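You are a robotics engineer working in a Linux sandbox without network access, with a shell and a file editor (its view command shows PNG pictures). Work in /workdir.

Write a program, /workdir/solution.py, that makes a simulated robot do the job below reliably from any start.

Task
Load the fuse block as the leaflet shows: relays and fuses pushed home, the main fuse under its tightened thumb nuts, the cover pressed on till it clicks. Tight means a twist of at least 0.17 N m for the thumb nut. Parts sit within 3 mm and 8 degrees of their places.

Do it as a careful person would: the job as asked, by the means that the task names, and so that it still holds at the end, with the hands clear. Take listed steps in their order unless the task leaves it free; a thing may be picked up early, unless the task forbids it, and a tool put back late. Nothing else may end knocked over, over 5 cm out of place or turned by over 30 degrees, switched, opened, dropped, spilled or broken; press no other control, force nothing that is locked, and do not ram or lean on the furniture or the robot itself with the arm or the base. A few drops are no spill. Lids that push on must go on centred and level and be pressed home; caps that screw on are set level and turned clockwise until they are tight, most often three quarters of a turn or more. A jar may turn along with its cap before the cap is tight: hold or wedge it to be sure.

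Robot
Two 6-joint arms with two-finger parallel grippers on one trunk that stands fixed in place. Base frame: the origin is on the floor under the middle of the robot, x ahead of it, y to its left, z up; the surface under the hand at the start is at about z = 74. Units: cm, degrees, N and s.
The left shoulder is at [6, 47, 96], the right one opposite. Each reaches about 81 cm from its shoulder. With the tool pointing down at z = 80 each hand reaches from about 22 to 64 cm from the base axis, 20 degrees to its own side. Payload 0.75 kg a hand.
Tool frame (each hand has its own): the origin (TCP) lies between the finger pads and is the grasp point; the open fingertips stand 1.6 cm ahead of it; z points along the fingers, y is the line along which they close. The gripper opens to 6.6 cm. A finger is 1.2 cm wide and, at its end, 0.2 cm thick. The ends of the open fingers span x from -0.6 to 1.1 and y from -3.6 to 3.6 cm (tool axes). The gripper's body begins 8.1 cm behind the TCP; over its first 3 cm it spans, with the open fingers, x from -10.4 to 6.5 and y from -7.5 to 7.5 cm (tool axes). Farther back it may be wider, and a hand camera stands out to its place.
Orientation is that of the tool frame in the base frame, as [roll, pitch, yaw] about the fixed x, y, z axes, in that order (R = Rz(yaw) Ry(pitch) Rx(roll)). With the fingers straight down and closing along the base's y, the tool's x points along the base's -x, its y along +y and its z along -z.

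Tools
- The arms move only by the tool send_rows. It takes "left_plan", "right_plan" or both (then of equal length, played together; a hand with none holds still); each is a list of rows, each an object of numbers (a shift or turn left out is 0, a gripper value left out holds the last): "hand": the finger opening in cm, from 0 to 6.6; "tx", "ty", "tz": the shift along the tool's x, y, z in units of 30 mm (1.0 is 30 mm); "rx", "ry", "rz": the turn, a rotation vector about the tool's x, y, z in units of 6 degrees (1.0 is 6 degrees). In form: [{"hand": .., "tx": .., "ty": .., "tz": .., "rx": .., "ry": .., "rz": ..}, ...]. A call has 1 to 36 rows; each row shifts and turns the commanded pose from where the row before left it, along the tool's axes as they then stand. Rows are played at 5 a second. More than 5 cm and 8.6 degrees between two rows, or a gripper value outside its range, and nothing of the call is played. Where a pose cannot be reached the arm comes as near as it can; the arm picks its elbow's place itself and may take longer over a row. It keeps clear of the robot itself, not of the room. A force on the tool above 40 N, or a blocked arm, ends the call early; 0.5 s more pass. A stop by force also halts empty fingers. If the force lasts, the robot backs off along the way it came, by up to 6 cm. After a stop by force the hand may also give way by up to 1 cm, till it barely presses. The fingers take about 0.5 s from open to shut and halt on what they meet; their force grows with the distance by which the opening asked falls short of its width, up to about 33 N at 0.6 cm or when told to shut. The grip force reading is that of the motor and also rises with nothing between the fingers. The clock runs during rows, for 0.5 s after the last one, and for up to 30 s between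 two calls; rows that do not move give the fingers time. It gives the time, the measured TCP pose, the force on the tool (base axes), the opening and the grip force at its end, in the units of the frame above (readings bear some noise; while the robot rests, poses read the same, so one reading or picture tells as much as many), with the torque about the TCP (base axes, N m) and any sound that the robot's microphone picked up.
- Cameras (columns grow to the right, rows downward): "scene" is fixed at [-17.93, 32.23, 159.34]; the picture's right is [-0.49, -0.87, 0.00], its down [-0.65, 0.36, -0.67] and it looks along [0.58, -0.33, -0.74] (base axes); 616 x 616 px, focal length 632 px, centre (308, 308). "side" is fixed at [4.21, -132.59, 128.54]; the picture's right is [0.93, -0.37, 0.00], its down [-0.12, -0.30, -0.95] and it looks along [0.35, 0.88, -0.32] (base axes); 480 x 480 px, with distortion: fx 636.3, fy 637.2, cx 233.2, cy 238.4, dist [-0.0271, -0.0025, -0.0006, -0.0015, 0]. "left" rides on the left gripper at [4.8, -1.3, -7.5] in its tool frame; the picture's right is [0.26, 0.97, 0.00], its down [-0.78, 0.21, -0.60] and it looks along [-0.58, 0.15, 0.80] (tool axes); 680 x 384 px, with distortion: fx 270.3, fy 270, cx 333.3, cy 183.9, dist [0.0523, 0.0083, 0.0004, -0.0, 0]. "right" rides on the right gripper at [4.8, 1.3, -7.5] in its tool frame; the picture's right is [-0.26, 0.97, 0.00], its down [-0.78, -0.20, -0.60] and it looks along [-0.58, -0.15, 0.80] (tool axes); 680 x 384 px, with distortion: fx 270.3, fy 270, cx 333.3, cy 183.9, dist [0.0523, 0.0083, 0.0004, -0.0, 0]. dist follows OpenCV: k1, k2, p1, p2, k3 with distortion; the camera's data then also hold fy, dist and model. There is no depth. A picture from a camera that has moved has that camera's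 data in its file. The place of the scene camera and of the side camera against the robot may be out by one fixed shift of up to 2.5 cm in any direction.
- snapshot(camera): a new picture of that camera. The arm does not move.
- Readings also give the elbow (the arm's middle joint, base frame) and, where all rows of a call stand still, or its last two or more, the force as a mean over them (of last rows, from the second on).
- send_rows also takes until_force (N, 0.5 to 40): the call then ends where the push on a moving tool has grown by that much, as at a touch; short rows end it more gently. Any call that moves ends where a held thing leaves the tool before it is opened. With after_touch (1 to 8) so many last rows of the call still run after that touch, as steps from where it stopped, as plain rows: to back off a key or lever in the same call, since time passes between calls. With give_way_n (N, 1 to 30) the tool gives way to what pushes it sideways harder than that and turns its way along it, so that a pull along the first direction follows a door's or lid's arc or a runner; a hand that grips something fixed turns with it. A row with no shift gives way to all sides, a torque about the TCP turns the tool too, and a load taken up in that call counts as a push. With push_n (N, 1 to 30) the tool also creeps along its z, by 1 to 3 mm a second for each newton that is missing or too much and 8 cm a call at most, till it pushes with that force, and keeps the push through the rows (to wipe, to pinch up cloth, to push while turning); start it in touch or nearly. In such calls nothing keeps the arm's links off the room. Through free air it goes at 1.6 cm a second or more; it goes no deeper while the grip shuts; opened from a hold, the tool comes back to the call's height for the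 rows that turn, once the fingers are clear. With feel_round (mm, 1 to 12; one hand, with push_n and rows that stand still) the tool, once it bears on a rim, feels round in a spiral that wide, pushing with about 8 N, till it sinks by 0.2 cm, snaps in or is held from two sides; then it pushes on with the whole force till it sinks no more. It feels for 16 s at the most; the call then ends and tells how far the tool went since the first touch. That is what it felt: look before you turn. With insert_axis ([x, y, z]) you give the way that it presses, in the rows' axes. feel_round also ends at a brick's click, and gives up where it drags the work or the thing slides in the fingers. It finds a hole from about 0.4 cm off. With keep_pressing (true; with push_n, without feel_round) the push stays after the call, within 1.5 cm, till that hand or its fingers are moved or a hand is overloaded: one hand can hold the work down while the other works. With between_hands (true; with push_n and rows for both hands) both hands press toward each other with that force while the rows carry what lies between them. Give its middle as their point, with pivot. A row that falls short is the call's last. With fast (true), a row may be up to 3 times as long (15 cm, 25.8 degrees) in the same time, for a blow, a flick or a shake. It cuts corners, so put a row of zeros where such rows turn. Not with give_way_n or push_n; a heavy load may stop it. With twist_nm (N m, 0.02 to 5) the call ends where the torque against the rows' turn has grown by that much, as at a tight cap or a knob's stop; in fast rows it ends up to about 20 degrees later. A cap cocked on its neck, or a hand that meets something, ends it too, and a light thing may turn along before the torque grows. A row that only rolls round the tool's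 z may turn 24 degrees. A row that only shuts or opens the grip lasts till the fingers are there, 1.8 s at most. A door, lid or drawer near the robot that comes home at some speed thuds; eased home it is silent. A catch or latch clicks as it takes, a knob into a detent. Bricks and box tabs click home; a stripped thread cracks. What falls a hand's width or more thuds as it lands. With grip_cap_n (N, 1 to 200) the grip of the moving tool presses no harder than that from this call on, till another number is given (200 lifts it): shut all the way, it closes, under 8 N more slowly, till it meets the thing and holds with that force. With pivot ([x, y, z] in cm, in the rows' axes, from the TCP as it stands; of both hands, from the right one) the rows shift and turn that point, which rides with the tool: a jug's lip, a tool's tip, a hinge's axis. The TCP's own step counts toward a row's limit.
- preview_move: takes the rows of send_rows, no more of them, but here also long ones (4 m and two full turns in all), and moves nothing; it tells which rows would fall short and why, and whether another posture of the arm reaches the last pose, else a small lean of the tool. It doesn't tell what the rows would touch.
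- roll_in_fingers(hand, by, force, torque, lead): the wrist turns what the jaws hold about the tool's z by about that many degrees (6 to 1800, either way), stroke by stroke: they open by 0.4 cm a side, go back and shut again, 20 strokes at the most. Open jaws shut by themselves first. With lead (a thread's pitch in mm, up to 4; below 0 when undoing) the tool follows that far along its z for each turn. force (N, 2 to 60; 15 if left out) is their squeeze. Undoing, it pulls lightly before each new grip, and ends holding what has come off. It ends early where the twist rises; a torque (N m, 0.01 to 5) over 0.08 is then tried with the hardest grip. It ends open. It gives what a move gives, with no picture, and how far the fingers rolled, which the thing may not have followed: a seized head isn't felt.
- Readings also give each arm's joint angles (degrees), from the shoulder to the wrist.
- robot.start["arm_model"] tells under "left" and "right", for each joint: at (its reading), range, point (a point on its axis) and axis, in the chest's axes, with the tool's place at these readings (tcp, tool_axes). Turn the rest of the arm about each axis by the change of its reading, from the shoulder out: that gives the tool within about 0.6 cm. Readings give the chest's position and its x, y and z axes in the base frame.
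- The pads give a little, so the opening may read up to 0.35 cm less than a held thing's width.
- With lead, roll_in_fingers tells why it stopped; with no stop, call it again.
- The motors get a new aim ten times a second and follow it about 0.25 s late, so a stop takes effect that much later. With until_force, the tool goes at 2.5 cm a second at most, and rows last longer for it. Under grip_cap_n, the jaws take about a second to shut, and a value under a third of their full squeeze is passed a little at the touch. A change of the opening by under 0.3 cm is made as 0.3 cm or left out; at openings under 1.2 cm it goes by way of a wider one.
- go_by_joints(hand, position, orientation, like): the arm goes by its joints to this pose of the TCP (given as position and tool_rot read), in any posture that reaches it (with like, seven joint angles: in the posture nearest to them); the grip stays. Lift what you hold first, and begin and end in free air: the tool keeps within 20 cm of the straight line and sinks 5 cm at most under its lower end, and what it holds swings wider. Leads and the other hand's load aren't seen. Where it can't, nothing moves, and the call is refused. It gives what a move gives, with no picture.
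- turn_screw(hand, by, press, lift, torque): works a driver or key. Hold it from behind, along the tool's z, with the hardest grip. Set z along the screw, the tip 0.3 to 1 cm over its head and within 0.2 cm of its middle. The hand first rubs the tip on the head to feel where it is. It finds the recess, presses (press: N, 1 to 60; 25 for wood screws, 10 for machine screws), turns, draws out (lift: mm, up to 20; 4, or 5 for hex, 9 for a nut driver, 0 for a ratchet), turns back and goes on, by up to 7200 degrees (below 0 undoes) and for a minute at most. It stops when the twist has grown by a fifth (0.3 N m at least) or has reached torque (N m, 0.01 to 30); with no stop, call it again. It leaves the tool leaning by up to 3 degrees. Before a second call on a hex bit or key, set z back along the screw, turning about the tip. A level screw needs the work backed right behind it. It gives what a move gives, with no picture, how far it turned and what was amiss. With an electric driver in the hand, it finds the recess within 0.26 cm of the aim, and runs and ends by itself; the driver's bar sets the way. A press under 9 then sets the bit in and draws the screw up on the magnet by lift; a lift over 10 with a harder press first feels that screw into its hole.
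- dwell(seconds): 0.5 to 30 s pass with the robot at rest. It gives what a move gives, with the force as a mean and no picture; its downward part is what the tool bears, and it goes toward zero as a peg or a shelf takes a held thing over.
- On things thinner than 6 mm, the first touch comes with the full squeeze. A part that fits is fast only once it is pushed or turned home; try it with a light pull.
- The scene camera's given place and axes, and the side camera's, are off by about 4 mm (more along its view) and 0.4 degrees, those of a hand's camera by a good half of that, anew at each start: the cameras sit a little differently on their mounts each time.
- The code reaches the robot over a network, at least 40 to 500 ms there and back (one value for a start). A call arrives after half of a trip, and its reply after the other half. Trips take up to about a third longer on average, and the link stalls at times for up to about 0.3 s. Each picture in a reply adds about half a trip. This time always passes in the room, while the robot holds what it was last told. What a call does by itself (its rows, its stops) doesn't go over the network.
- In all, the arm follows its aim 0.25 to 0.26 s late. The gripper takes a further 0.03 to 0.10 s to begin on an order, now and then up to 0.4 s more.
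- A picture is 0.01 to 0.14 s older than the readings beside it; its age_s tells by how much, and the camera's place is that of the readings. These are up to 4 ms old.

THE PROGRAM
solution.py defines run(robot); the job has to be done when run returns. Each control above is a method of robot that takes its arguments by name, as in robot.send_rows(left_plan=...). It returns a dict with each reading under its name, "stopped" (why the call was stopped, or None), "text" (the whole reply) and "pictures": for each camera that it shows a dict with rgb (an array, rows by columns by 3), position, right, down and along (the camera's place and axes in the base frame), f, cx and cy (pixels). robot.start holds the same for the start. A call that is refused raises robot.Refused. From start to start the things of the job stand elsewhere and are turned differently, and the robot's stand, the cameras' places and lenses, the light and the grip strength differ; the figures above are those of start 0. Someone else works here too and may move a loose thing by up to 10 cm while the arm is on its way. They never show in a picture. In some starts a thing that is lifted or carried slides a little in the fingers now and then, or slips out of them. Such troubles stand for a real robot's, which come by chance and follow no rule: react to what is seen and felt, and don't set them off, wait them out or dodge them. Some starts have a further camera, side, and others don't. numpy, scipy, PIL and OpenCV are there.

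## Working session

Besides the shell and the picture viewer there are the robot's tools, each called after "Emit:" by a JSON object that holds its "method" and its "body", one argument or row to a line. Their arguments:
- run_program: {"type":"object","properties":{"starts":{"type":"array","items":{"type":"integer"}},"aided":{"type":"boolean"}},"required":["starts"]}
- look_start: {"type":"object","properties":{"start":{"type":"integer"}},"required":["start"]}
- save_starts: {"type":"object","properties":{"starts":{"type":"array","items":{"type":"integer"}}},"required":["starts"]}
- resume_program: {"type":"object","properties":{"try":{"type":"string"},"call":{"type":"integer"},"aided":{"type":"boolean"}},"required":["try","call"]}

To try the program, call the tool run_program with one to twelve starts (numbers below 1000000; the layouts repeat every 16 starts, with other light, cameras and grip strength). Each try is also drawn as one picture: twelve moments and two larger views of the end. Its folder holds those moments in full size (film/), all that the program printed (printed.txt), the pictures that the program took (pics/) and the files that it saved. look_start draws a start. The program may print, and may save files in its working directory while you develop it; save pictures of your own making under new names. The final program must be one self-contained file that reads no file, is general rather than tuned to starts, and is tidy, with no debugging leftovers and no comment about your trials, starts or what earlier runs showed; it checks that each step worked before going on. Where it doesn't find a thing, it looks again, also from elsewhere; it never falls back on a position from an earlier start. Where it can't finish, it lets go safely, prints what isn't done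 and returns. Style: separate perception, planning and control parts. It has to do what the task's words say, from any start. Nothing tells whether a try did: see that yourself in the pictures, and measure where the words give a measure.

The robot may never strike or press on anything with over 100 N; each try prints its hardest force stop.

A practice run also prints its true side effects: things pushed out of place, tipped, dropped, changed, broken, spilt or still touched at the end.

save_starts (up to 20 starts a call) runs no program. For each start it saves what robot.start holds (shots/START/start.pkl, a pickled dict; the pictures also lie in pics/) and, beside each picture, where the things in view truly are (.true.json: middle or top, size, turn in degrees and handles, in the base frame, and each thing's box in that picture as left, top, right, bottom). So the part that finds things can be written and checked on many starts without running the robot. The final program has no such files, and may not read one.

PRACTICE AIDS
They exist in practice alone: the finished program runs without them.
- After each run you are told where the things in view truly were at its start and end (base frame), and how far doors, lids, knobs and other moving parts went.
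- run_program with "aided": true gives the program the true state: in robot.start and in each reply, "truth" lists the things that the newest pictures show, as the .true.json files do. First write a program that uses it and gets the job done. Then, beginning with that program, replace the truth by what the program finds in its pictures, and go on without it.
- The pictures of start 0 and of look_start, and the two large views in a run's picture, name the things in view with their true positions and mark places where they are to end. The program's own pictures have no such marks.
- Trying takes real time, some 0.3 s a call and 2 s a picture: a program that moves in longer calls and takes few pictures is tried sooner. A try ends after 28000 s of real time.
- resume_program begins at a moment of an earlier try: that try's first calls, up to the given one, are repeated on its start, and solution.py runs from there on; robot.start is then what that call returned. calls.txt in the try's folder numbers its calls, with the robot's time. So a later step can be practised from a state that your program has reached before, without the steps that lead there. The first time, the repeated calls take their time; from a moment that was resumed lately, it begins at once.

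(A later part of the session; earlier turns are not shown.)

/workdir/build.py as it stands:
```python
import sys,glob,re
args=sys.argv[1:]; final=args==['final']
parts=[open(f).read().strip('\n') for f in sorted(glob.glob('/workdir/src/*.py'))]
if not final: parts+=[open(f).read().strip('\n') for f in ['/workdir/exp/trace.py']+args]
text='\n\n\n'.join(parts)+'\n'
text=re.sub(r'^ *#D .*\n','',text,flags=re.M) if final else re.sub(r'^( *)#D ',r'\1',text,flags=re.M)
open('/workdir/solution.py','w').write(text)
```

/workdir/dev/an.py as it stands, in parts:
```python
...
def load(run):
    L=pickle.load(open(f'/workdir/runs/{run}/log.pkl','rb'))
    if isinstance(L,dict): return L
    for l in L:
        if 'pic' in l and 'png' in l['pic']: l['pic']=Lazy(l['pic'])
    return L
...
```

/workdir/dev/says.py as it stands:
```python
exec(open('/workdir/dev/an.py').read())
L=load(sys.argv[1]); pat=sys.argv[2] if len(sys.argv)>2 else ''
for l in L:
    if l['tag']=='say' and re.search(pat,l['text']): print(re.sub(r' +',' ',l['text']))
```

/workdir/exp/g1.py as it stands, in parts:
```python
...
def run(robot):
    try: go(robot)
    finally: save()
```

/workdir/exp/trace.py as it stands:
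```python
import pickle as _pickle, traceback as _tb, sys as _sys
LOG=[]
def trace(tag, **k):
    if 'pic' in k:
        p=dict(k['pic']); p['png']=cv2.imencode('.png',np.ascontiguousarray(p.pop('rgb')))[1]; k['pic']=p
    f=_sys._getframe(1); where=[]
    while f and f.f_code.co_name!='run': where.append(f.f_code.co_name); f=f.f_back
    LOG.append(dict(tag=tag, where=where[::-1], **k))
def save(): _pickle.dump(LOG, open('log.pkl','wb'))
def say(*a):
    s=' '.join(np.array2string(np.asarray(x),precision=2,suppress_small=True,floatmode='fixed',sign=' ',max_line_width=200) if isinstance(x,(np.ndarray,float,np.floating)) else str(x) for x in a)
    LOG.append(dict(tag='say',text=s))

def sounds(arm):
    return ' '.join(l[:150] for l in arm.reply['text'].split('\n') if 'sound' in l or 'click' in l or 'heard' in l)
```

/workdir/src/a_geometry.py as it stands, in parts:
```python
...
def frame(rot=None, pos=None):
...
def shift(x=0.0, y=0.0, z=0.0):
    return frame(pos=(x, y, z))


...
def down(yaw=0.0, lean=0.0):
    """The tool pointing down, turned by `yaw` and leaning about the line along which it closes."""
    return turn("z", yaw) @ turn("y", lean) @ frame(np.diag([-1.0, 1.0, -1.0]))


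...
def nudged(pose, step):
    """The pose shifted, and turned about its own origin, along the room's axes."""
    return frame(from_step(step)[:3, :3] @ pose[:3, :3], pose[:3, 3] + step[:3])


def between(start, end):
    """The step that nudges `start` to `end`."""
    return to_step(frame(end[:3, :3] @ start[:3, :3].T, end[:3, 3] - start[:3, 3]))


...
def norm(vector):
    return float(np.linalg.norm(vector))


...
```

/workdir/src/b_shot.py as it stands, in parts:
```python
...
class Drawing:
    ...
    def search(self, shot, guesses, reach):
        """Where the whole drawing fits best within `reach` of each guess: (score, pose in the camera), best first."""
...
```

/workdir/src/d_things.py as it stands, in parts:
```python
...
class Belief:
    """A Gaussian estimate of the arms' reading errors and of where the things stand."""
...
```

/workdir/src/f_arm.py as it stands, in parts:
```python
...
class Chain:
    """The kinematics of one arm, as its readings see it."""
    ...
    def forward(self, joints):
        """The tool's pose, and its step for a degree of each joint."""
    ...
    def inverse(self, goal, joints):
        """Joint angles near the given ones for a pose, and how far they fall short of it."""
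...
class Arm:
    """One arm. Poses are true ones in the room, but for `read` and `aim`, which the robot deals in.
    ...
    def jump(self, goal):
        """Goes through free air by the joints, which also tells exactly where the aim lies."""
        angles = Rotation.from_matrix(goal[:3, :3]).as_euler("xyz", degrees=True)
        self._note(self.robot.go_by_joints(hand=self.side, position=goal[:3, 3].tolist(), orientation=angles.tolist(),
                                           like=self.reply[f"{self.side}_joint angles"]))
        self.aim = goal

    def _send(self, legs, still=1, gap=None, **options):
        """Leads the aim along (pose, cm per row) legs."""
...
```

View /tmp/a.png

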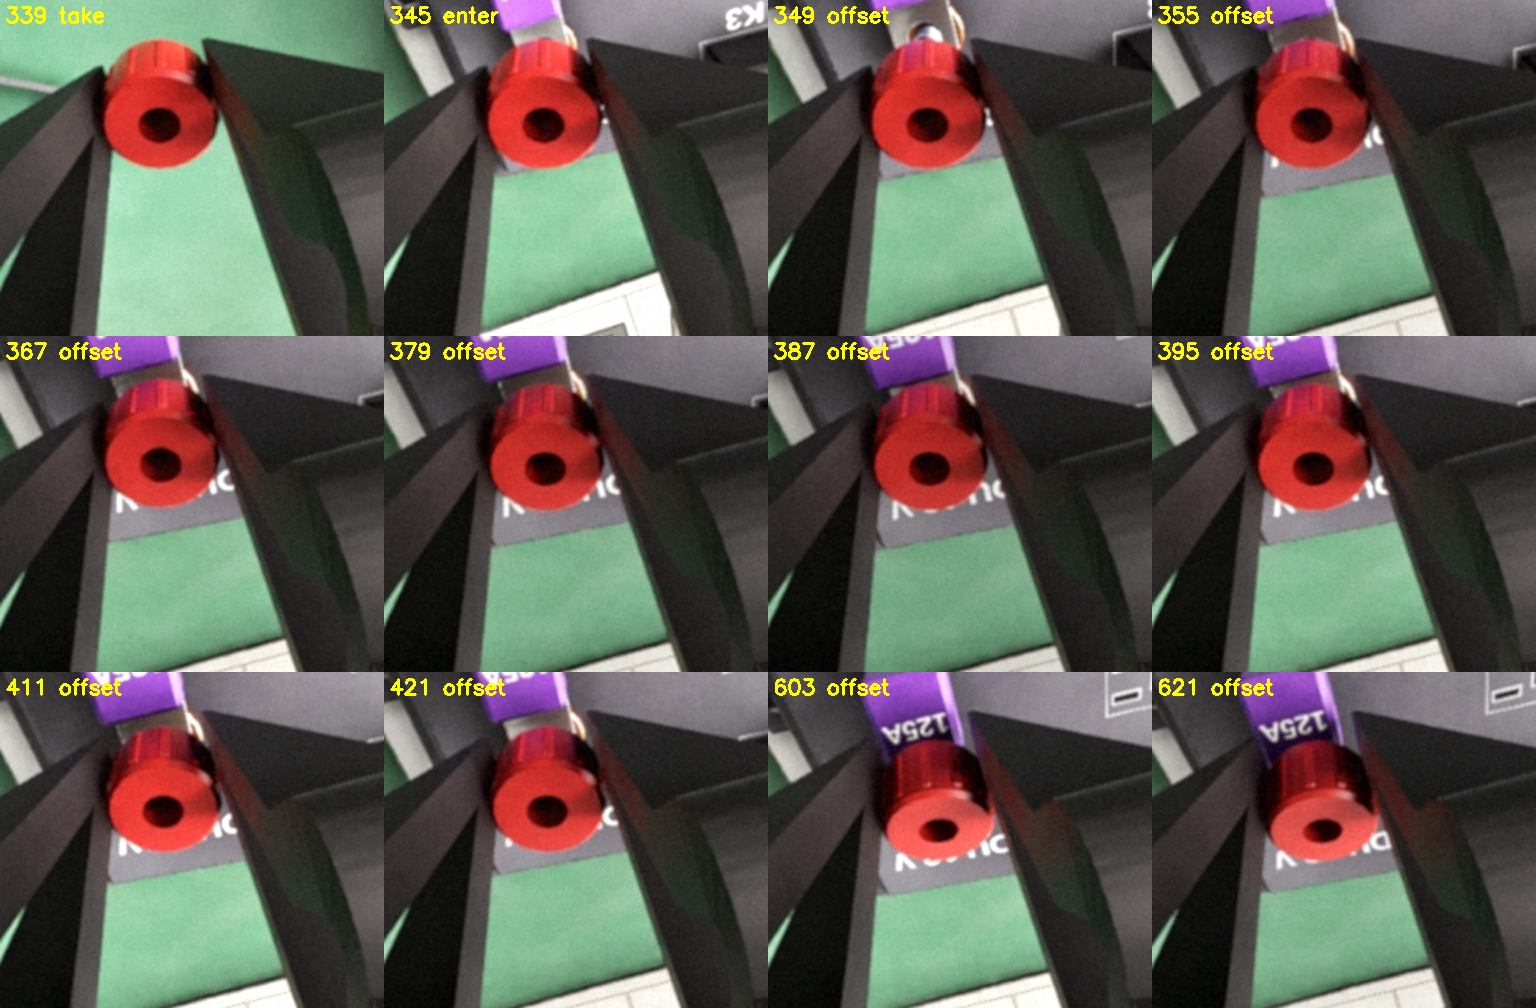

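```bash
cd /workdir && cat > dev/fric.py <<'E'
exec(open('/workdir/dev/an.py').read())
def series(run,side):
    st=pickle.load(open(f"/workdir/shots/{int(run.split('start')[1])}/start.pkl",'rb'))
    ch=Chain(st['arm_model'][side],frame(np.transpose(st['chest axes']),st['chest position']))
    L=load(run); out=[]; prev=None
    for i,l in enumerate(L):
        if l['tag']=='send' and l['side']==side:
            q0=np.array(eval(re.search(side+r'_joint angles: (\[.*?\])',l['text']).group(1)))[ch.real]
            q,_=ch.inverse(l['read'],q0); a,_=ch.inverse(l['aim'],q)
            push=L[i+1].get('push') if i+1<len(L) and L[i+1]['tag']=='move' else 'x'
            if prev is not None: out.append(dict(i=i,q=q,a=a,dq=q-prev[0],da=a-prev[1],push=push,where=l['where'],force=l['force'],pos=l['read'][:3,3],l=l))
            prev=(q,a)
    return ch,out
if __name__=='__main__':
    ch,S=series(sys.argv[1],sys.argv[2]); print(ch.limits.tolist())
    for s in S:
        if int(sys.argv[3])<=s['i']<=int(sys.argv[4]):
            print(s['i'],s['where'][-3][:6],s['push'],'dq',s['dq'],'lead',s['a']-s['q'],'F',s['force'].round(1))
E
python3 dev/fric.py 014_start0 right 310 412 | sed 's/  */ /g'
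```

```text
[[-175.0, 175.0], [-104.0, 70.0], [2.0, 178.0], [-175.0, 175.0], [-105.0, 126.0], [-175.0, 175.0]]
312 travel None dq [ 20.36 13.43 -3.25 -29.74 -6.42 -57.58] lead [-0.02 -0.25 -0.05 -0.17 0.01 -0.42] F [ 1.30 0.90 3.80]
314 travel None dq [-0.26 1.88 2.44 0.01 -3.52 -0.39] lead [-0.19 -0.21 -0.11 -0.31 0.17 -0.31] F [ 1.50 1.60 5.00]
319 settle None dq [-2.38 4.06 -0.11 0.41 -5.43 -3.22] lead [-0.42 -0.15 -0.67 0.24 -0.00 -0.44] F [-4.70 -2.10 3.20]
323 settle None dq [ 0.08 3.58 -0.32 -0.94 -3.64 2.47] lead [ 0.11 -0.01 -0.93 0.01 0.04 0.02] F [-6.60 -3.30 4.00]
327 settle None dq [ 0.18 3.89 -1.25 0.61 -1.85 -0.14] lead [-0.10 -0.27 -0.83 0.19 0.17 -0.39] F [-6.60 -3.40 3.80]
331 take x dq [-0.01 0.02 -0.07 0.12 0.00 0.01] lead [-0.08 -0.29 -0.76 0.07 0.17 -0.39] F [-7.20 -3.50 3.10]
335 take None dq [ 0.05 -3.48 -0.19 -0.09 3.59 0.02] lead [-0.22 -1.67 -0.80 0.09 0.20 -0.16] F [ 0.50 -0.30 -7.70]
337 take None dq [-0.00 -4.69 -1.07 -0.02 5.76 0.14] lead [-0.17 -1.69 -0.86 0.10 0.26 -0.24] F [ 0.70 0.30 -7.90]
341 travel None dq [ 0.05 -2.95 -0.86 -0.07 3.73 -0.00] lead [-0.22 -1.44 -1.25 0.19 0.48 -0.23] F [-0.60 0.20 -7.10]
343 travel None dq [ 12.76 25.76 -48.07 0.55 22.95 12.36] lead [ 0.01 0.12 -1.94 -0.06 0.97 -0.11] F [-15.60 -12.60 -1.20]
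347 enter None dq [-0.20 3.95 -3.23 -1.83 -0.61 -0.84] lead [-0.09 -0.58 -0.26 -0.33 -0.57 -0.34] F [-16.50 -12.80 1.70]
353 settle None dq [ 0.14 -0.17 2.44 -0.62 -2.81 0.02] lead [ 0.14 -2.11 -0.11 0.17 -0.13 -0.11] F [20.60 17.70 -4.10]
359 settle None dq [-0.09 0.23 0.76 0.36 -1.04 -0.04] lead [ 0.17 -0.33 -0.57 0.28 0.37 0.00] F [ 6.00 3.70 4.10]
361 settle None dq [ 0.05 0.08 -0.15 0.01 0.23 0.44] lead [ 0.39 -0.72 -1.34 0.20 0.83 -0.35] F [ 14.00 9.70 0.40]
363 settle None dq [ 0.34 -0.79 0.04 0.03 0.03 -0.47] lead [ 0.09 -1.63 -1.60 0.15 1.02 -0.30] F [10.80 9.30 -6.50]
365 settle None dq [-0.23 0.65 -0.43 0.02 0.56 0.05] lead [-0.11 -0.01 -1.41 0.02 0.65 -0.04] F [-14.40 -11.00 0.90]
371 settle None dq [ 0.02 -0.28 0.75 -0.00 -0.48 0.03] lead [ 0.20 -1.79 -0.68 -0.10 0.08 0.15] F [19.60 14.30 -2.90]
373 settle None dq [ 0.00 0.06 0.08 -0.06 -0.22 0.12] lead [ 0.24 -0.77 -0.67 -0.13 0.07 0.18] F [ 1.00 1.30 0.00]
375 enter 0.0 dq [ 0.05 0.14 0.01 -0.35 -0.23 0.23] lead [ 0.23 0.06 -0.39 0.18 -0.29 0.03] F [-10.80 -9.40 7.20]
377 enter 4.0 dq [-0.04 0.13 -0.24 0.07 0.18 0.04] lead [ 0.17 0.70 0.22 0.36 -0.81 -0.20] F [-9.40 -7.10 16.80]
383 enter 0.0 dq [-0.03 -0.20 -0.01 0.14 0.36 0.03] lead [ 0.13 -1.93 -1.59 -0.11 0.72 -0.05] F [ 1.80 2.10 -6.70]
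385 settle None dq [ 0.23 -0.05 -0.05 -0.10 0.73 0.23] lead [ 0.31 -2.55 -0.11 -0.34 -0.26 0.02] F [ 4.20 3.50 -6.20]
391 settle None dq [ 0.26 -0.74 1.16 -0.43 -1.93 0.02] lead [ 0.22 -2.17 -0.28 -0.37 0.05 0.09] F [15.40 13.10 -3.70]
393 settle None dq [ 0.02 0.26 -0.19 -0.39 0.70 0.38] lead [-0.07 -0.57 -0.33 -0.04 -0.03 -0.29] F [-11.10 -8.00 0.40]
399 settle None dq [ 0.00 -0.10 0.35 -0.01 -0.26 -0.18] lead [ 0.10 -2.32 0.08 0.26 -0.44 -0.42] F [18.40 15.20 -4.50]
401 settle None dq [-0.17 -0.16 0.31 0.02 -0.73 -0.25] lead [ 0.25 -1.93 -0.83 0.35 0.18 -0.21] F [ 4.10 2.30 -4.90]
403 settle None dq [-0.01 0.41 -0.61 -0.01 0.50 0.18] lead [ 0.58 -0.57 -0.89 0.45 0.40 -0.05] F [-13.50 -12.60 1.00]
405 settle None dq [ 0.08 -0.37 0.51 0.15 -0.12 0.14] lead [ 0.64 -2.15 -0.61 0.41 0.57 -0.23] F [20.70 15.50 -3.80]
407 enter 0.0 dq [-0.02 0.17 -0.19 -0.02 0.15 -0.32] lead [ 0.73 -0.21 -0.74 0.27 -0.06 -0.16] F [-6.60 -6.60 4.20]
409 enter 4.0 dq [ 0.00 0.30 -0.39 -0.00 0.23 0.10] lead [ 0.72 0.27 0.39 0.34 -0.62 -0.04] F [ 0.60 -1.50 13.10]
```

```bash
cd /workdir && python3 - <<'E'
exec(open('/workdir/dev/fric.py').read().split("if __name__")[0])
ch,S=series('014_start0','right')
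for s in S:
    if s['i'] in (290,292,300,312,327,343,353,365,377,383,395,690,700,710,720):
        q0=np.array(eval(re.search('right_joint angles: (\[.*?\])',s['l']['text']).group(1)))[ch.real]
        print(s['i'],s['pos'],'q',s['q'],'rep-q',q0-s['q'],'sag',s['l']['sag'])
print(S[5]['l']['text'])
print(ch.points, ch.axes, ch.rest, ch.tool)
E
```

```text
312 [ 43.05 -26.80  86.27] q [ 28.50  22.59  97.82   0.20  61.64  30.84] rep-q [-0.00  0.01 -0.02  0.00 -0.04  0.06] sag [ 0.12 -0.78 -0.56  0.14  0.14  0.08]
327 [ 44.77 -27.90  75.76] q [ 26.12  35.99  98.58   0.28  47.21  29.56] rep-q [-0.02  0.01  0.02  0.02 -0.01  0.04] sag [-0.08 -0.93 -0.55  0.10  0.20 -0.15]
343 [ 49.26 -11.66  85.78] q [ 38.96  50.66  48.31   0.78  83.23  42.09] rep-q [ 0.04  0.04 -0.11  0.02  0.17  0.01] sag [-0.17 -0.64 -0.83  0.27  0.26 -0.31]
353 [ 50.42 -11.89  82.43] q [38.90 54.44 47.52 -1.68 79.80 41.27] rep-q [ 0.00  0.06 -0.02  0.08  0.10  0.03] sag [-0.02 -1.24 -0.39 -0.16 -0.09 -0.24]
365 [ 50.24 -11.77  82.15] q [38.96 54.60 47.74 -1.26 79.59 41.25] rep-q [ 0.04 -0.00 -0.04 -0.04  0.01 -0.05] sag [ 0.06 -0.97 -1.20  0.16  0.78 -0.25]
377 [ 50.27 -11.86  81.79] q [38.99 54.66 48.34 -1.61 78.85 41.67] rep-q [ 0.01 -0.06  0.06  0.01 -0.05  0.03] sag [ 0.10 -0.91 -0.99  0.01  0.27  0.05]
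383 [ 50.20 -11.89  81.99] q [38.96 54.46 48.34 -1.47 79.20 41.71] rep-q [ 0.04  0.04 -0.14 -0.03 -0.00 -0.01] sag [ 0.10 -0.91 -0.99  0.01  0.27  0.05]
clock: 90.1
left_position: [27.6, 41.56, 102.19]
left_tool_rot: [178.0, 2.0, 179.3]
left_force: [2.4, -1.1, 0.6]
left_moment: [-0.13, -0.16, 0.04]
left_finger_gap: 3.78
left_grasp_force: 0.1
left_joint angles: [16.4, -26.4, 0.0, 122.9, -2.5, 82.2, 15.9]
left_elbow: [-1.71, 49.29, 125.5]
right_position: [32.91, -0.81, 79.79]
right_tool_rot: [-177.1, -28.9, 91.8]
right_force: [-5.8, -7.7, 4.6]
right_moment: [-0.19, 0.17, 0.21]
right_finger_gap: 4.4
right_grasp_force: 0.0
right_joint angles: [52.3, 37.4, 0.0, 91.8, 36.9, 35.3, 112.0]
right_elbow: [20.0, -28.8, 116.2]
right joints allow a turn about the tool's z of: [60.0, -280.0]
chest position: [-0.0, 0.01, 96.0]
chest axes: [[1.0, 0.0, 0.0], [0.0, 1.0, 0.0], [0.0, 0.0, 1.0]]
[[  6.00 -46.99  91.19]
 [  6.00 -46.99  96.00]
 [ 12.61 -35.37 123.51]
 [ 22.40 -18.14 126.16]
 [ 27.30  -9.52 127.49]
 [ 27.21  -9.67 117.02]] [[ 0.00  0.00  1.00]
 [-0.87  0.49  0.00]
 [-0.87  0.49  0.00]
 [ 0.49  0.86  0.13]
 [-0.87  0.49  0.00]
 [-0.01 -0.01 -1.00]] [ 60.38  14.68  67.70   0.00  98.58  60.12] [[ -1.00  -0.00  -0.01  27.14]
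 [ -0.00   1.00  -0.01  -9.81]
 [  0.01  -0.01  -1.00 107.52]
 [  0.00   0.00   0.00   1.00]]<stdin>:5: SyntaxWarning: invalid escape sequence '\['
```

```bash
cd /workdir && cat >> dev/fric.py <<'E'
E
python3 - <<'E' | sed 's/  */ /g'
exec(open('/workdir/dev/fric.py').read().split("if __name__")[0])
ch,S=series('014_start0','right')
def tau(ch,s,side):
    M=np.array(eval(re.search(side+r'_moment: (\[.*?\])',s['l']['text']).group(1)))
    J=ch.forward(s['q'])[1]
    return np.degrees(J[:3].T@s['force'])/100+J[3:].T@M
for s in S:
    if 310<s['i']<412:
        t=tau(ch,s,'right')
        print(s['i'],s['push'],'dq',s['dq'],'tau',t,'lead+tau/k',s['a']-s['q']+t/Arm.SPRING)
E
```

```text
312 None dq [ 20.36 13.43 -3.25 -29.74 -6.42 -57.58] tau [ 0.00 -1.45 -1.20 0.15 0.02 0.07] lead+tau/k [-0.02 -0.63 -0.29 -0.04 0.03 -0.36]
314 None dq [-0.26 1.88 2.44 0.01 -3.52 -0.39] tau [ 0.26 -2.08 -1.71 0.16 -0.12 0.03] lead+tau/k [-0.12 -0.76 -0.45 -0.17 0.09 -0.29]
319 None dq [-2.38 4.06 -0.11 0.41 -5.43 -3.22] tau [ 0.02 -0.35 1.49 0.09 1.27 0.06] lead+tau/k [-0.42 -0.24 -0.37 0.31 0.85 -0.39]
323 None dq [ 0.08 3.58 -0.32 -0.94 -3.64 2.47] tau [-0.04 -0.13 2.35 -0.00 1.76 -0.00] lead+tau/k [ 0.09 -0.04 -0.46 0.00 1.21 0.02]
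327 None dq [ 0.18 3.89 -1.25 0.61 -1.85 -0.14] tau [ 0.03 0.12 2.51 -0.15 1.76 -0.09] lead+tau/k [-0.09 -0.24 -0.33 0.06 1.35 -0.46]
331 x dq [-0.01 0.02 -0.07 0.12 0.00 0.01] tau [ 0.11 0.38 2.74 -0.13 1.72 -0.09] lead+tau/k [-0.06 -0.19 -0.21 -0.04 1.32 -0.46]
335 None dq [ 0.05 -3.48 -0.19 -0.09 3.59 0.02] tau [-0.30 3.03 1.33 0.06 -0.35 0.09] lead+tau/k [-0.30 -0.87 -0.53 0.14 -0.03 -0.09]
337 None dq [-0.00 -4.69 -1.07 -0.02 5.76 0.14] tau [-0.06 3.05 1.35 0.08 -0.46 0.04] lead+tau/k [-0.19 -0.89 -0.59 0.17 -0.05 -0.21]
341 None dq [ 0.05 -2.95 -0.86 -0.07 3.73 -0.00] tau [ 0.16 2.84 1.67 0.15 -0.22 0.03] lead+tau/k [-0.18 -0.69 -0.92 0.32 0.33 -0.21]
343 None dq [ 12.76 25.76 -48.07 0.55 22.95 12.36] tau [ 0.09 2.45 5.02 0.13 3.72 -0.04] lead+tau/k [ 0.04 0.76 -0.93 0.05 3.46 -0.14]
347 None dq [-0.20 3.95 -3.23 -1.83 -0.61 -0.84] tau [ 0.06 1.92 5.01 0.20 4.46 0.05] lead+tau/k [-0.08 -0.08 0.74 -0.16 2.40 -0.29]
353 None dq [ 0.14 -0.17 2.44 -0.62 -2.81 0.02] tau [ 0.62 -1.10 -5.66 0.21 -5.18 -0.00] lead+tau/k [ 0.30 -2.40 -1.24 0.35 -3.59 -0.11]
359 None dq [-0.09 0.23 0.76 0.36 -1.04 -0.04] tau [-0.45 -3.05 -2.78 -0.27 -1.11 -0.01] lead+tau/k [ 0.05 -1.13 -1.13 0.06 -0.37 -0.01]
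361 None dq [ 0.05 0.08 -0.15 0.01 0.23 0.44] tau [-0.64 -2.39 -4.39 -0.20 -3.14 0.01] lead+tau/k [ 0.22 -1.35 -2.22 0.03 -1.26 -0.34]
363 None dq [ 0.34 -0.79 0.04 0.03 0.03 -0.47] tau [ 0.29 1.52 -2.11 -0.03 -3.12 -0.00] lead+tau/k [ 0.17 -1.23 -2.02 0.12 -1.06 -0.30]
365 None dq [-0.23 0.65 -0.43 0.02 0.56 0.05] tau [ 0.23 1.76 4.28 -0.03 3.39 -0.01] lead+tau/k [-0.05 0.45 -0.55 -0.00 2.90 -0.05]
371 None dq [ 0.02 -0.28 0.75 -0.00 -0.48 0.03] tau [-0.58 -1.47 -5.34 -0.24 -4.58 -0.01] lead+tau/k [ 0.05 -2.18 -1.75 -0.30 -2.97 0.14]
373 None dq [ 0.00 0.06 0.08 -0.06 -0.22 0.12] tau [ 0.26 -0.24 -0.44 0.02 -0.34 -0.04] lead+tau/k [ 0.31 -0.84 -0.75 -0.11 -0.15 0.15]
375 0.0 dq [ 0.05 0.14 0.01 -0.35 -0.23 0.23] tau [-0.37 -1.99 1.82 -0.06 2.95 -0.00] lead+tau/k [ 0.14 -0.46 -0.03 0.13 1.68 0.03]
377 4.0 dq [-0.04 0.13 -0.24 0.07 0.18 0.04] tau [ 0.17 -7.86 -1.70 -0.25 2.42 0.00] lead+tau/k [ 0.22 -1.37 -0.12 0.16 0.80 -0.20]
383 0.0 dq [-0.03 -0.20 -0.01 0.14 0.36 0.03] tau [ 0.29 3.07 0.86 0.19 -0.92 0.02] lead+tau/k [ 0.21 -1.13 -1.42 0.04 0.11 -0.04]
385 None dq [ 0.23 -0.05 -0.05 -0.10 0.73 0.23] tau [ 0.08 2.45 0.04 0.17 -1.42 -0.02] lead+tau/k [ 0.33 -1.90 -0.10 -0.19 -1.20 0.01]
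391 None dq [ 0.26 -0.74 1.16 -0.43 -1.93 0.02] tau [ 0.31 -0.53 -4.18 0.15 -3.89 0.00] lead+tau/k [ 0.31 -2.31 -1.11 -0.24 -2.54 0.09]
393 None dq [ 0.02 0.26 -0.19 -0.39 0.70 0.38] tau [ 0.40 1.41 3.28 0.29 2.46 -0.01] lead+tau/k [ 0.03 -0.19 0.33 0.20 1.61 -0.30]
399 None dq [ 0.00 -0.10 0.35 -0.01 -0.26 -0.18] tau [ 0.22 -0.64 -4.96 0.03 -4.61 -0.02] lead+tau/k [ 0.16 -2.49 -0.92 0.29 -3.51 -0.44]
401 None dq [-0.17 -0.16 0.31 0.02 -0.73 -0.25] tau [-0.41 1.90 -0.06 -0.15 -1.16 -0.00] lead+tau/k [ 0.15 -1.43 -0.84 0.22 -0.60 -0.21]
403 None dq [-0.01 0.41 -0.61 -0.01 0.50 0.18] tau [-0.80 1.73 4.36 -0.37 3.38 -0.01] lead+tau/k [ 0.37 -0.11 -0.02 0.15 2.65 -0.06]
405 None dq [ 0.08 -0.37 0.51 0.15 -0.12 0.14] tau [-0.38 -1.37 -5.77 -0.37 -5.07 -0.07] lead+tau/k [ 0.54 -2.51 -1.76 0.10 -2.81 -0.29]
407 0.0 dq [-0.02 0.17 -0.19 -0.02 0.15 -0.32] tau [-0.58 -0.77 1.59 -0.36 2.17 -0.02] lead+tau/k [ 0.57 -0.41 -0.42 -0.03 1.39 -0.17]
409 4.0 dq [ 0.00 0.30 -0.39 -0.00 0.23 0.10] tau [-0.92 -7.06 -3.36 -0.60 0.44 0.05] lead+tau/k [ 0.48 -1.59 -0.28 -0.17 -0.33 -0.00]
```

```bash
cd /workdir && python3 - <<'E' | sed 's/  */ /g'
exec(open('/workdir/dev/fric.py').read().split("if __name__")[0])
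import itertools
for run,side in (('011_start0','left'),('011_start3','left'),('014_start0','right'),('012_start5','left')):
    try: ch,S=series(run,side)
    except Exception as e: print(run,e); continue
    S=[s for s in S if s['push'] is None and not s['l']['stopped']]
    lead=np.array([s['a']-s['q'] for s in S]); dq=np.array([s['dq'] for s in S])
    print(run,len(S))
    E=[]
    for j in range(6):
        m=np.abs(dq[:,j])>0.15
        A=np.c_[np.ones(m.sum()),np.sign(dq[m,j])]
        c=np.linalg.lstsq(A,lead[m,j],rcond=None)[0]
        e=np.where(m,lead[:,j]-c[0]-c[1]*np.sign(dq[:,j]),np.nan); E.append(e)
        ac=[np.nanmean(e[k:]*e[:-k])/np.nanvar(e) for k in (1,2,3,5,10)]
        print(' J',j+1,'sag,band',c,'sd %.2f'%np.nanstd(e),'autocorr',np.array(ac))
    if run=='011_start0':
        for s,e in list(zip(S,np.array(E).T))[20:60]:
            print(s['i'],s['l']['rows'],re.search('clock: (\\S+)',s['l']['text']).group(1),s['dq'],e)
E
```

```text
011_start0 72
 J 1 sag,band [ 0.65 0.01] sd 1.12 autocorr [ 1.16 1.25 0.99 0.70 -0.33]
 J 2 sag,band [-0.86 0.73] sd 0.71 autocorr [ 0.83 0.66 0.53 0.41 0.09]
 J 3 sag,band [-0.19 0.38] sd 0.64 autocorr [ 0.33 0.13 -0.02 -0.09 -0.02]
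 J 4 sag,band [ 0.58 0.17] sd 1.16 autocorr [ 0.95 0.80 0.64 0.33 -0.33]
 J 5 sag,band [-0.17 0.14] sd 0.47 autocorr [ 0.56 0.40 0.36 0.29 -0.15]
 J 6 sag,band [-0.12 0.21] sd 0.68 autocorr [ 0.64 0.33 0.01 -0.23 0.12]
117 9 98.8 [-0.16 -3.23 -0.13 -1.82 2.48 2.56] [-0.40 -0.99 nan 0.75 0.27 -0.09]
119 7 101.0 [ 0.04 -8.06 -2.00 -4.53 8.55 7.37] [ nan -0.84 -0.05 0.29 0.07 0.25]
125 9 104.1 [ 19.41 18.02 -36.45 -8.75 7.91 30.16] [-1.02 -0.25 -1.30 0.18 0.46 0.19]
127 6 106.0 [-0.84 3.24 1.30 1.26 -4.63 -2.79] [-0.93 -0.64 -0.68 0.03 0.18 0.46]
134 7 109.2 [ 0.00 1.29 2.46 0.41 -3.85 -2.06] [ nan -0.68 -0.89 -0.02 0.45 0.69]
139 5 111.6 [ 0.08 0.64 0.23 0.27 -0.80 -0.41] [ nan -0.56 -0.90 0.03 0.47 0.46]
144 5 113.9 [ 0.01 0.31 0.55 0.66 -0.63 -1.32] [ nan -0.42 -1.29 -0.35 0.67 1.23]
160 10 133.1 [ 0.07 -3.96 -1.76 -1.73 3.22 3.84] [ nan 0.39 -0.16 -0.32 0.51 -0.24]
162 6 135.1 [-0.03 -2.45 -2.93 -2.26 4.42 3.68] [ nan 0.28 0.56 0.16 -0.34 -0.75]
167 5 137.4 [-0.11 -2.24 -3.83 -1.82 4.99 3.52] [ nan 0.35 0.05 -0.21 0.30 -0.36]
169 10 140.2 [-14.38 -23.66 49.57 6.73 -10.43 -28.82] [-1.19 1.14 0.03 -1.21 0.42 -0.35]
175 12 144.1 [-0.77 7.05 2.61 4.73 -6.48 -8.31] [-0.93 1.23 -0.51 -1.35 0.70 0.60]
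179 7 146.7 [ 0.10 4.29 -0.32 3.36 -1.93 -4.00] [ nan 0.70 -0.03 -1.44 0.16 0.51]
183 9 149.8 [ 0.03 2.91 0.33 3.59 -3.29 -4.49] [ nan 0.94 -0.22 -1.60 0.61 0.66]
191 10 155.3 [-0.10 -4.02 -0.02 -3.17 2.69 4.01] [ nan 0.90 nan -1.88 0.58 0.92]
193 7 157.6 [ 0.00 -9.19 -2.82 -8.81 9.61 11.43] [ nan 0.87 0.11 -1.00 -0.02 0.32]
199 10 161.0 [ 18.53 34.06 -63.43 -13.31 18.15 36.49] [-0.72 0.33 1.00 -0.11 -0.30 -0.64]
201 6 163.0 [-0.20 1.31 4.65 1.72 -6.10 -3.43] [-0.82 0.57 0.57 0.03 0.10 -0.36]
208 7 166.4 [ 0.02 1.03 2.50 0.84 -3.26 -1.38] [ nan 0.69 0.41 -0.50 -0.09 -0.17]
213 6 168.9 [ 0.06 1.04 0.15 -0.01 -1.20 -0.35] [ nan 0.40 0.81 nan -0.17 -0.48]
218 5 171.2 [ 0.16 0.12 0.80 0.17 -1.00 -0.45] [-0.62 nan 0.37 -0.26 0.26 -0.56]
234 9 196.6 [-1.33 -1.23 0.29 -1.81 3.80 0.84] [ 0.64 -1.22 -1.25 0.52 -0.47 0.35]
236 6 198.5 [-1.07 -2.35 -1.34 -1.35 3.52 1.30] [ 1.39 -0.98 -0.32 0.73 -0.49 0.50]
241 5 201.0 [-0.16 -2.73 -3.02 -1.01 5.34 2.24] [ 1.31 -0.92 -0.08 0.51 -0.78 0.52]
243 12 204.3 [-20.99 -42.81 69.69 12.44 -17.91 -36.96] [ 1.87 0.29 1.07 2.08 -1.15 -0.68]
249 13 208.3 [ 0.56 8.89 3.68 7.23 -8.05 -9.05] [ 2.19 0.15 0.56 2.42 -0.67 -0.77]
253 6 210.8 [ 0.70 4.13 0.38 4.27 -3.51 -4.67] [ 1.92 0.30 0.62 3.30 -0.30 -2.30]
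257 10 214.1 [-0.31 4.53 0.34 5.42 -2.62 -7.27] [ 2.03 0.12 0.52 3.56 -0.39 -2.10]
265 9 219.5 [ 0.04 -5.18 -0.07 -4.54 3.23 5.63] [ nan 0.53 nan 2.96 -0.60 -1.68]
267 7 221.7 [ 0.19 -11.06 -2.98 -9.59 10.69 13.23] [ 1.84 0.40 0.83 2.19 -0.96 -1.08]
273 11 225.2 [ 24.49 31.60 -52.69 -11.76 8.97 38.40] [ 1.49 -0.38 -0.41 0.58 -0.62 0.75]
275 5 227.0 [-0.45 2.56 1.07 0.05 -4.61 -0.93] [ 1.41 -0.63 0.17 nan -1.04 0.34]
282 6 230.1 [-0.30 1.03 2.03 1.15 -3.35 -2.25] [ 1.40 -0.33 -0.22 0.73 -0.65 0.16]
287 6 232.6 [ 0.12 1.03 0.45 0.27 -1.19 -0.95] [ nan -0.37 -0.40 0.86 -0.50 0.11]
292 4 234.7 [-0.08 0.46 -0.00 0.64 -0.44 -0.93] [ nan -0.37 nan 0.83 -0.51 0.28]
308 10 248.5 [ 2.23 -4.49 -0.61 -0.89 2.29 3.11] [-0.75 0.77 -0.26 -0.21 0.40 -0.26]
310 6 250.5 [ 0.47 -2.88 -1.58 -1.73 3.30 3.04] [-0.63 0.65 -0.22 -0.15 0.39 -0.28]
315 5 252.8 [ 0.07 -2.69 -3.88 -2.61 5.73 4.16] [ nan 0.48 0.47 0.17 -0.20 -0.68]
317 14 256.5 [-38.78 -22.93 45.98 8.96 -0.89 -47.64] [-0.82 1.17 -0.28 -1.85 0.76 1.07]
323 12 260.3 [-0.33 8.05 1.92 3.12 -5.45 -5.68] [-0.67 0.81 -0.39 -1.88 0.30 1.46]
011_start3 73
 J 1 sag,band [-0.12 0.08] sd 0.19 autocorr [ 0.56 0.27 0.61 -0.25 0.32]
 J 2 sag,band [ 0.11 0.61] sd 0.60 autocorr [ 0.86 0.78 0.73 0.67 0.37]
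 J 3 sag,band [-0.76 0.56] sd 0.32 autocorr [ 0.39 0.45 0.17 0.22 0.13]
 J 4 sag,band [-0.31 -0.01] sd 0.72 autocorr [ 0.81 0.48 0.13 -0.31 -0.23]
 J 5 sag,band [ 0.42 0.22] sd 0.30 autocorr [ 0.42 0.39 0.27 0.03 -0.03]
 J 6 sag,band [ 0.45 0.01] sd 0.64 autocorr [ 0.77 0.46 0.14 -0.21 -0.21]
014_start0 210
 J 1 sag,band [-0.01 0.10] sd 0.19 autocorr [ 0.17 0.31 -0.27 0.16 0.02]
 J 2 sag,band [-0.68 0.85] sd 0.71 autocorr [ 0.71 0.73 0.67 0.66 0.49]
 J 3 sag,band [-0.41 0.31] sd 0.48 autocorr [ 0.32 0.07 0.17 0.11 0.15]
 J 4 sag,band [ 0.13 0.12] sd 0.23 autocorr [ 0.67 0.63 0.76 0.63 0.03]
 J 5 sag,band [-0.01 0.14] sd 0.33 autocorr [ 0.29 0.09 0.17 0.06 0.18]
 J 6 sag,band [-0.13 0.11] sd 0.25 autocorr [ 0.45 0.57 0.61 0.47 0.22]
012_start5 0Traceback (most recent call last):
  File "<stdin>", line 11, in <module>
IndexError: too many indices for array: array is 1-dimensional, but 2 were indexed
```

```bash
cd /workdir && cat > exp/h1.py <<'E'
def run(robot):
    b=Belief(); arm=Arm(robot,'right',b)
    arm.jump(shift(50.,-11.5,87.)@down())
    def step(tag,d,rows=1,still=1):
        q0=arm.joints
        goal=nudged(arm.aim,np.array(d,float))
        arm._send([(goal,max(norm(d[:3])/rows*1.001,1e-6))] if norm(d)>0 else [],still=still,gap=None) if norm(d)>0 else arm._send([],still=still)
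        a,_=arm.chain.inverse(arm.aim,arm.joints)
        say(tag,'dq',arm.joints-q0,'lead',a-arm.joints,'c',between(arm.read,arm.aim)[:3])
    try:
        for k in range(4): step('0',[0]*6)
        for ax in (1,2,0):
            for s in (1,-1):
                step('big',np.eye(6)[ax]*s*1.5,8)
                for k in range(7): step('xyz'[ax]+'+-'[s<0],np.eye(6)[ax]*s*0.1)
                for k in range(2): step('0',[0]*6,still=4)
    finally: save()
E
python3 build.py exp/h1.py
```

```text
(no output)
```

Emit:
{"method": "run_program", "body": {
  "starts": [0],
  "aided": true
}}

```text
start 0: the program ran to its end; ended at 91 s after 65 calls; force stops 0; side effects: none; picture: runs/015_start0/film.png
truly, at the start (base frame, cm): main fuse middle [53.6, -22.5, 74.7], turned -109.0 degrees; large relay middle [47.0, 34.6, 76.5], turned 91.0 degrees; large relay middle [47.0, 40.1, 76.5], turned 91.0 degrees; large relay middle [47.1, 29.1, 76.5], turned 91.0 degrees; small relay middle [47.1, 23.6, 76.5], turned 91.0 degrees; small relay middle [41.4, 18.0, 76.5], turned 91.0 degrees; small relay middle [41.3, 23.5, 76.5], turned 91.0 degrees; small relay middle [47.2, 18.1, 76.5], turned 91.0 degrees; maxi fuse middle [36.5, 29.0, 76.2], turned 91.0 degrees; maxi fuse middle [41.2, 34.5, 76.2], turned 91.0 degrees; maxi fuse middle [36.4, 40.0, 76.2], turned 91.0 degrees; maxi fuse middle [36.6, 18.0, 76.2], turned 91.0 degrees; maxi fuse middle [36.4, 34.5, 76.2], turned 91.0 degrees; maxi fuse middle [41.2, 40.0, 76.2], turned 91.0 degrees; maxi fuse middle [36.5, 23.5, 76.2], turned 91.0 degrees; maxi fuse middle [41.3, 29.0, 76.2], turned 91.0 degrees
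truly, at the end (base frame, cm): main fuse middle [53.6, -22.5, 74.7], turned -109.0 degrees; large relay middle [47.0, 34.6, 76.5], turned 91.0 degrees; large relay middle [47.0, 40.1, 76.5], turned 91.0 degrees; large relay middle [47.1, 29.1, 76.5], turned 91.0 degrees; small relay middle [47.1, 23.6, 76.5], turned 91.0 degrees; small relay middle [41.4, 18.0, 76.5], turned 91.0 degrees; small relay middle [41.3, 23.5, 76.5], turned 91.0 degrees; small relay middle [47.2, 18.1, 76.5], turned 91.0 degrees; maxi fuse middle [36.5, 29.0, 76.2], turned 91.0 degrees; maxi fuse middle [41.2, 34.5, 76.2], turned 91.0 degrees; maxi fuse middle [36.4, 40.0, 76.2], turned 91.0 degrees; maxi fuse middle [36.6, 18.0, 76.2], turned 91.0 degrees; maxi fuse middle [36.4, 34.5, 76.2], turned 91.0 degrees; maxi fuse middle [41.2, 40.0, 76.2], turned 91.0 degrees; maxi fuse middle [36.5, 23.5, 76.2], turned 91.0 degrees; maxi fuse middle [41.3, 29.0, 76.2], turned 91.0 degrees
```

```bash
cd /workdir && python3 dev/says.py $(ls runs | tail -1)
```

```text
0 dq [ 0.05 0.02 0.03 0.03 -0.33 -0.05] lead [ 0.14 -0.41 -0.85 -0.01 -0.02 -0.15] c [ 0.25 0.38 0.84]
0 dq [ 0.01 0.02 -0.03 0.00 0.00 0.01] lead [ 0.14 -0.43 -0.82 -0.01 -0.02 -0.15] c [ 0.25 0.37 0.85]
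0 dq [ 0.00 0.04 -0.08 0.00 0.04 0.00] lead [ 0.14 -0.48 -0.74 -0.01 -0.06 -0.16] c [ 0.24 0.36 0.85]
0 dq [ 0.01 0.02 -0.03 0.00 0.00 0.01] lead [ 0.13 -0.50 -0.72 -0.01 -0.06 -0.16] c [ 0.24 0.35 0.86]
big dq [ 1.12 3.19 -6.12 0.03 2.79 0.72] lead [ 0.17 -0.44 -0.82 -0.04 0.11 0.28] c [ 0.17 0.35 0.86]
y+ dq [ 0.02 0.55 -1.00 0.00 0.45 0.02] lead [ 0.23 -0.74 -0.28 -0.04 -0.12 0.34] c [ 0.07 0.34 0.89]
y+ dq [ 0.10 0.08 -0.14 0.00 0.06 0.10] lead [ 0.20 -0.58 -0.62 -0.04 0.05 0.31] c [ 0.12 0.35 0.90]
y+ dq [ 0.12 0.22 -0.45 0.00 0.23 0.12] lead [ 0.16 -0.55 -0.65 -0.04 0.06 0.27] c [ 0.15 0.32 0.89]
y+ dq [ 0.06 0.01 0.00 0.00 -0.01 0.06] lead [ 0.17 -0.31 -1.14 -0.04 0.31 0.28] c [ 0.19 0.37 0.90]
y+ dq [ 0.09 0.34 -0.76 0.00 0.42 0.09] lead [ 0.16 -0.39 -0.88 -0.05 0.13 0.27] c [ 0.18 0.34 0.85]
y+ dq [ 0.10 0.27 -0.53 0.00 0.26 0.20] lead [ 0.14 -0.40 -0.86 -0.05 0.12 0.15] c [ 0.19 0.32 0.85]
y+ dq [ 0.07 0.20 -0.43 0.00 0.23 0.07] lead [ 0.14 -0.33 -0.96 -0.05 0.15 0.15] c [ 0.20 0.33 0.83]
0 dq [ 0.03 -0.02 0.03 -0.06 -0.08 0.04] lead [ 0.11 -0.30 -0.99 0.01 0.22 0.11] c [ 0.19 0.31 0.82]
0 dq [ 0.01 0.03 -0.05 0.00 0.02 0.01] lead [ 0.10 -0.33 -0.94 0.01 0.20 0.10] c [ 0.19 0.30 0.82]
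big dq [-0.88 -1.88 6.60 -0.01 -3.31 -0.90] lead [-0.17 -2.06 -0.60 0.02 0.18 -0.15] c [ 0.53 0.23 2.35]
y- dq [-0.11 -0.09 0.14 -0.00 -0.05 -0.11] lead [-0.14 -2.18 -0.33 0.03 0.03 -0.12] c [ 0.48 0.23 2.33]
y- dq [-0.16 -0.03 0.01 -0.01 0.03 -0.16] lead [-0.05 -2.36 0.06 0.03 -0.19 -0.03] c [ 0.38 0.26 2.30]
y- dq [-0.04 -0.11 0.18 -0.00 -0.07 -0.04] lead [-0.09 -2.45 0.28 0.04 -0.31 -0.07] c [ 0.38 0.21 2.28]
y- dq [-0.02 -0.21 0.41 0.06 -0.12 -0.03] lead [-0.15 -2.45 0.25 -0.03 -0.37 -0.11] c [ 0.45 0.17 2.28]
y- dq [-0.04 -0.15 0.28 -0.00 -0.14 -0.04] lead [-0.18 -2.50 0.36 -0.02 -0.42 -0.15] c [ 0.46 0.13 2.28]
y- dq [-0.05 -0.15 0.26 -0.00 -0.10 -0.05] lead [-0.21 -2.55 0.48 -0.02 -0.49 -0.18] c [ 0.46 0.10 2.26]
y- dq [-0.07 -0.25 0.64 -0.00 -0.39 -0.07] lead [-0.22 -2.50 0.22 -0.02 -0.29 -0.19] c [ 0.49 0.11 2.34]
0 dq [ 0.01 -0.12 0.17 -0.06 -0.13 0.02] lead [-0.23 -2.38 0.05 0.04 -0.16 -0.21] c [ 0.49 0.12 2.31]
0 dq [ 0.01 0.03 -0.17 0.00 0.14 0.01] lead [-0.24 -2.41 0.22 0.04 -0.30 -0.22] c [ 0.48 0.10 2.25]
big dq [-0.06 -0.92 -0.41 0.09 1.76 -0.08] lead [-0.18 -2.00 -1.28 -0.05 0.36 -0.14] c [ 0.67 0.29 2.62]
z+ dq [-0.01 -0.04 -0.12 -0.00 0.16 -0.01] lead [-0.17 -1.99 -1.30 -0.05 0.37 -0.13] c [ 0.66 0.30 2.62]
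z+ dq [ 0.03 0.01 -0.27 -0.08 0.32 0.03] lead [-0.19 -2.03 -1.17 0.03 0.22 -0.16] c [ 0.66 0.30 2.59]
z+ dq [ 0.01 -0.02 -0.05 0.00 0.07 0.01] lead [-0.21 -2.03 -1.26 0.03 0.31 -0.17] c [ 0.67 0.29 2.64]
z+ dq [-0.01 -0.12 0.07 0.01 -0.09 -0.01] lead [-0.20 -1.93 -1.48 0.01 0.57 -0.17] c [ 0.65 0.28 2.66]
z+ dq [-0.03 0.05 -0.36 0.06 0.39 -0.04] lead [-0.17 -2.01 -1.26 -0.05 0.35 -0.13] c [ 0.64 0.28 2.62]
z+ dq [-0.06 -0.12 -0.18 -0.05 0.08 -0.05] lead [-0.11 -1.91 -1.23 0.00 0.44 -0.08] c [ 0.54 0.30 2.51]
z+ dq [-0.03 0.02 -0.22 -0.00 0.21 -0.03] lead [-0.08 -1.95 -1.15 0.00 0.40 -0.05] c [ 0.51 0.31 2.51]
0 dq [ 0.00 -0.17 0.18 0.02 -0.15 0.00] lead [-0.08 -1.79 -1.33 -0.01 0.55 -0.05] c [ 0.51 0.30 2.44]
0 dq [-0.01 0.02 -0.17 -0.00 0.15 -0.01] lead [-0.07 -1.81 -1.16 -0.01 0.40 -0.04] c [ 0.49 0.30 2.37]
big dq [-0.03 -0.08 1.29 0.01 -1.99 -0.02] lead [-0.04 -1.30 -0.37 -0.02 -0.11 -0.03] c [ 0.34 0.21 1.47]
z- dq [-0.01 0.02 -0.05 -0.00 0.02 -0.01] lead [-0.04 -1.29 -0.20 -0.02 -0.29 -0.02] c [ 0.33 0.21 1.37]
z- dq [-0.01 -0.04 0.08 0.01 -0.17 -0.01] lead [-0.03 -1.21 -0.16 -0.04 -0.27 -0.01] c [ 0.30 0.19 1.27]
z- dq [ 0.04 -0.04 0.29 -0.06 -0.33 0.04] lead [-0.06 -1.13 -0.32 0.02 -0.11 -0.06] c [ 0.31 0.18 1.28]
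z- dq [-0.01 0.02 0.05 0.01 -0.21 -0.01] lead [-0.06 -1.12 -0.25 0.01 -0.05 -0.05] c [ 0.27 0.15 1.23]
z- dq [ 0.03 -0.09 0.19 0.00 -0.10 0.03] lead [-0.08 -0.99 -0.32 0.01 -0.11 -0.07] c [ 0.31 0.15 1.14]
z- dq [-0.01 -0.01 0.05 0.01 -0.18 -0.02] lead [-0.07 -0.94 -0.26 -0.01 -0.08 -0.06] c [ 0.27 0.13 1.06]
z- dq [ 0.01 -0.01 0.07 0.00 -0.05 0.01] lead [-0.07 -0.89 -0.21 -0.01 -0.19 -0.07] c [ 0.28 0.13 0.98]
0 dq [-0.01 0.01 0.00 -0.00 -0.01 -0.01] lead [-0.06 -0.90 -0.21 -0.01 -0.18 -0.05] c [ 0.27 0.14 0.99]
0 dq [-0.03 0.10 -0.16 -0.00 0.06 -0.03] lead [-0.03 -1.00 -0.05 -0.01 -0.23 -0.03] c [ 0.23 0.14 1.01]
big dq [-0.77 3.50 -7.00 -0.00 3.36 -0.86] lead [-0.20 -0.40 -0.91 -0.00 0.16 -0.10] c [ 0.41 0.06 0.87]
x+ dq [-0.03 0.60 -1.14 -0.00 0.54 -0.03] lead [-0.23 -0.68 -0.37 -0.00 -0.09 -0.13] c [ 0.37 -0.01 0.88]
x+ dq [-0.11 0.11 -0.25 -0.00 0.14 -0.11] lead [-0.18 -0.47 -0.75 -0.00 0.07 -0.08] c [ 0.38 0.06 0.86]
x+ dq [-0.01 0.23 -0.48 -0.00 0.25 -0.01] lead [-0.24 -0.37 -0.90 -0.00 0.13 -0.13] c [ 0.43 0.03 0.84]
x+ dq [-0.08 0.30 -0.59 -0.00 0.28 -0.08] lead [-0.22 -0.34 -0.96 0.00 0.16 -0.11] c [ 0.42 0.05 0.84]
x+ dq [-0.02 0.16 -0.14 -0.00 -0.02 -0.02] lead [-0.25 -0.15 -1.49 0.00 0.50 -0.15] c [ 0.48 0.05 0.93]
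x+ dq [-0.08 0.44 -1.05 -0.00 0.61 -0.08] lead [-0.23 -0.24 -1.13 0.00 0.23 -0.12] c [ 0.44 0.05 0.83]
x+ dq [-0.05 0.12 -0.20 -0.00 0.08 -0.05] lead [-0.24 -0.00 -1.63 0.00 0.49 -0.14] c [ 0.49 0.07 0.85]
0 dq [-0.01 0.06 -0.14 -0.00 0.08 -0.01] lead [-0.23 -0.07 -1.49 0.00 0.41 -0.12] c [ 0.47 0.07 0.84]
0 dq [-0.01 0.03 -0.06 -0.00 0.03 -0.01] lead [-0.22 -0.10 -1.42 0.00 0.38 -0.12] c [ 0.46 0.07 0.84]
big dq [ 0.55 -2.48 7.80 -0.02 -3.89 0.52] lead [ 0.15 -2.29 -0.22 0.02 -0.05 0.27] c [ 0.31 0.44 2.38]
x- dq [ 0.14 -0.28 0.32 0.01 -0.03 0.14] lead [ 0.07 -2.27 -0.02 0.02 -0.27 0.19] c [ 0.35 0.37 2.26]
x- dq [ 0.02 -0.41 0.81 0.01 -0.40 0.12] lead [ 0.11 -2.13 -0.32 0.01 -0.11 0.14] c [ 0.36 0.43 2.27]
x- dq [ 0.01 -0.04 0.03 0.00 0.01 0.01] lead [ 0.17 -2.35 0.14 0.01 -0.35 0.19] c [ 0.27 0.43 2.25]
x- dq [ 0.11 -0.50 0.97 0.01 -0.46 0.11] lead [ 0.12 -2.11 -0.33 0.00 -0.12 0.15] c [ 0.36 0.44 2.25]
x- dq [ 0.10 -0.28 0.67 0.00 -0.39 0.10] lead [ 0.08 -2.09 -0.52 -0.00 0.04 0.11] c [ 0.40 0.42 2.32]
x- dq [ 0.03 -0.12 0.19 -0.06 -0.15 0.04] lead [ 0.11 -2.22 -0.23 0.06 -0.03 0.13] c [ 0.31 0.42 2.30]
x- dq [-0.01 -0.28 0.52 0.06 -0.16 -0.02] lead [ 0.18 -2.18 -0.29 -0.00 -0.09 0.21] c [ 0.31 0.48 2.29]
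0 dq [ 0.03 -0.12 0.18 -0.06 -0.13 0.04] lead [ 0.16 -2.06 -0.47 0.06 0.04 0.17] c [ 0.32 0.48 2.26]
0 dq [-0.03 -0.04 0.02 0.08 -0.04 -0.04] lead [ 0.18 -2.02 -0.48 -0.02 0.08 0.21] c [ 0.31 0.47 2.23]
```

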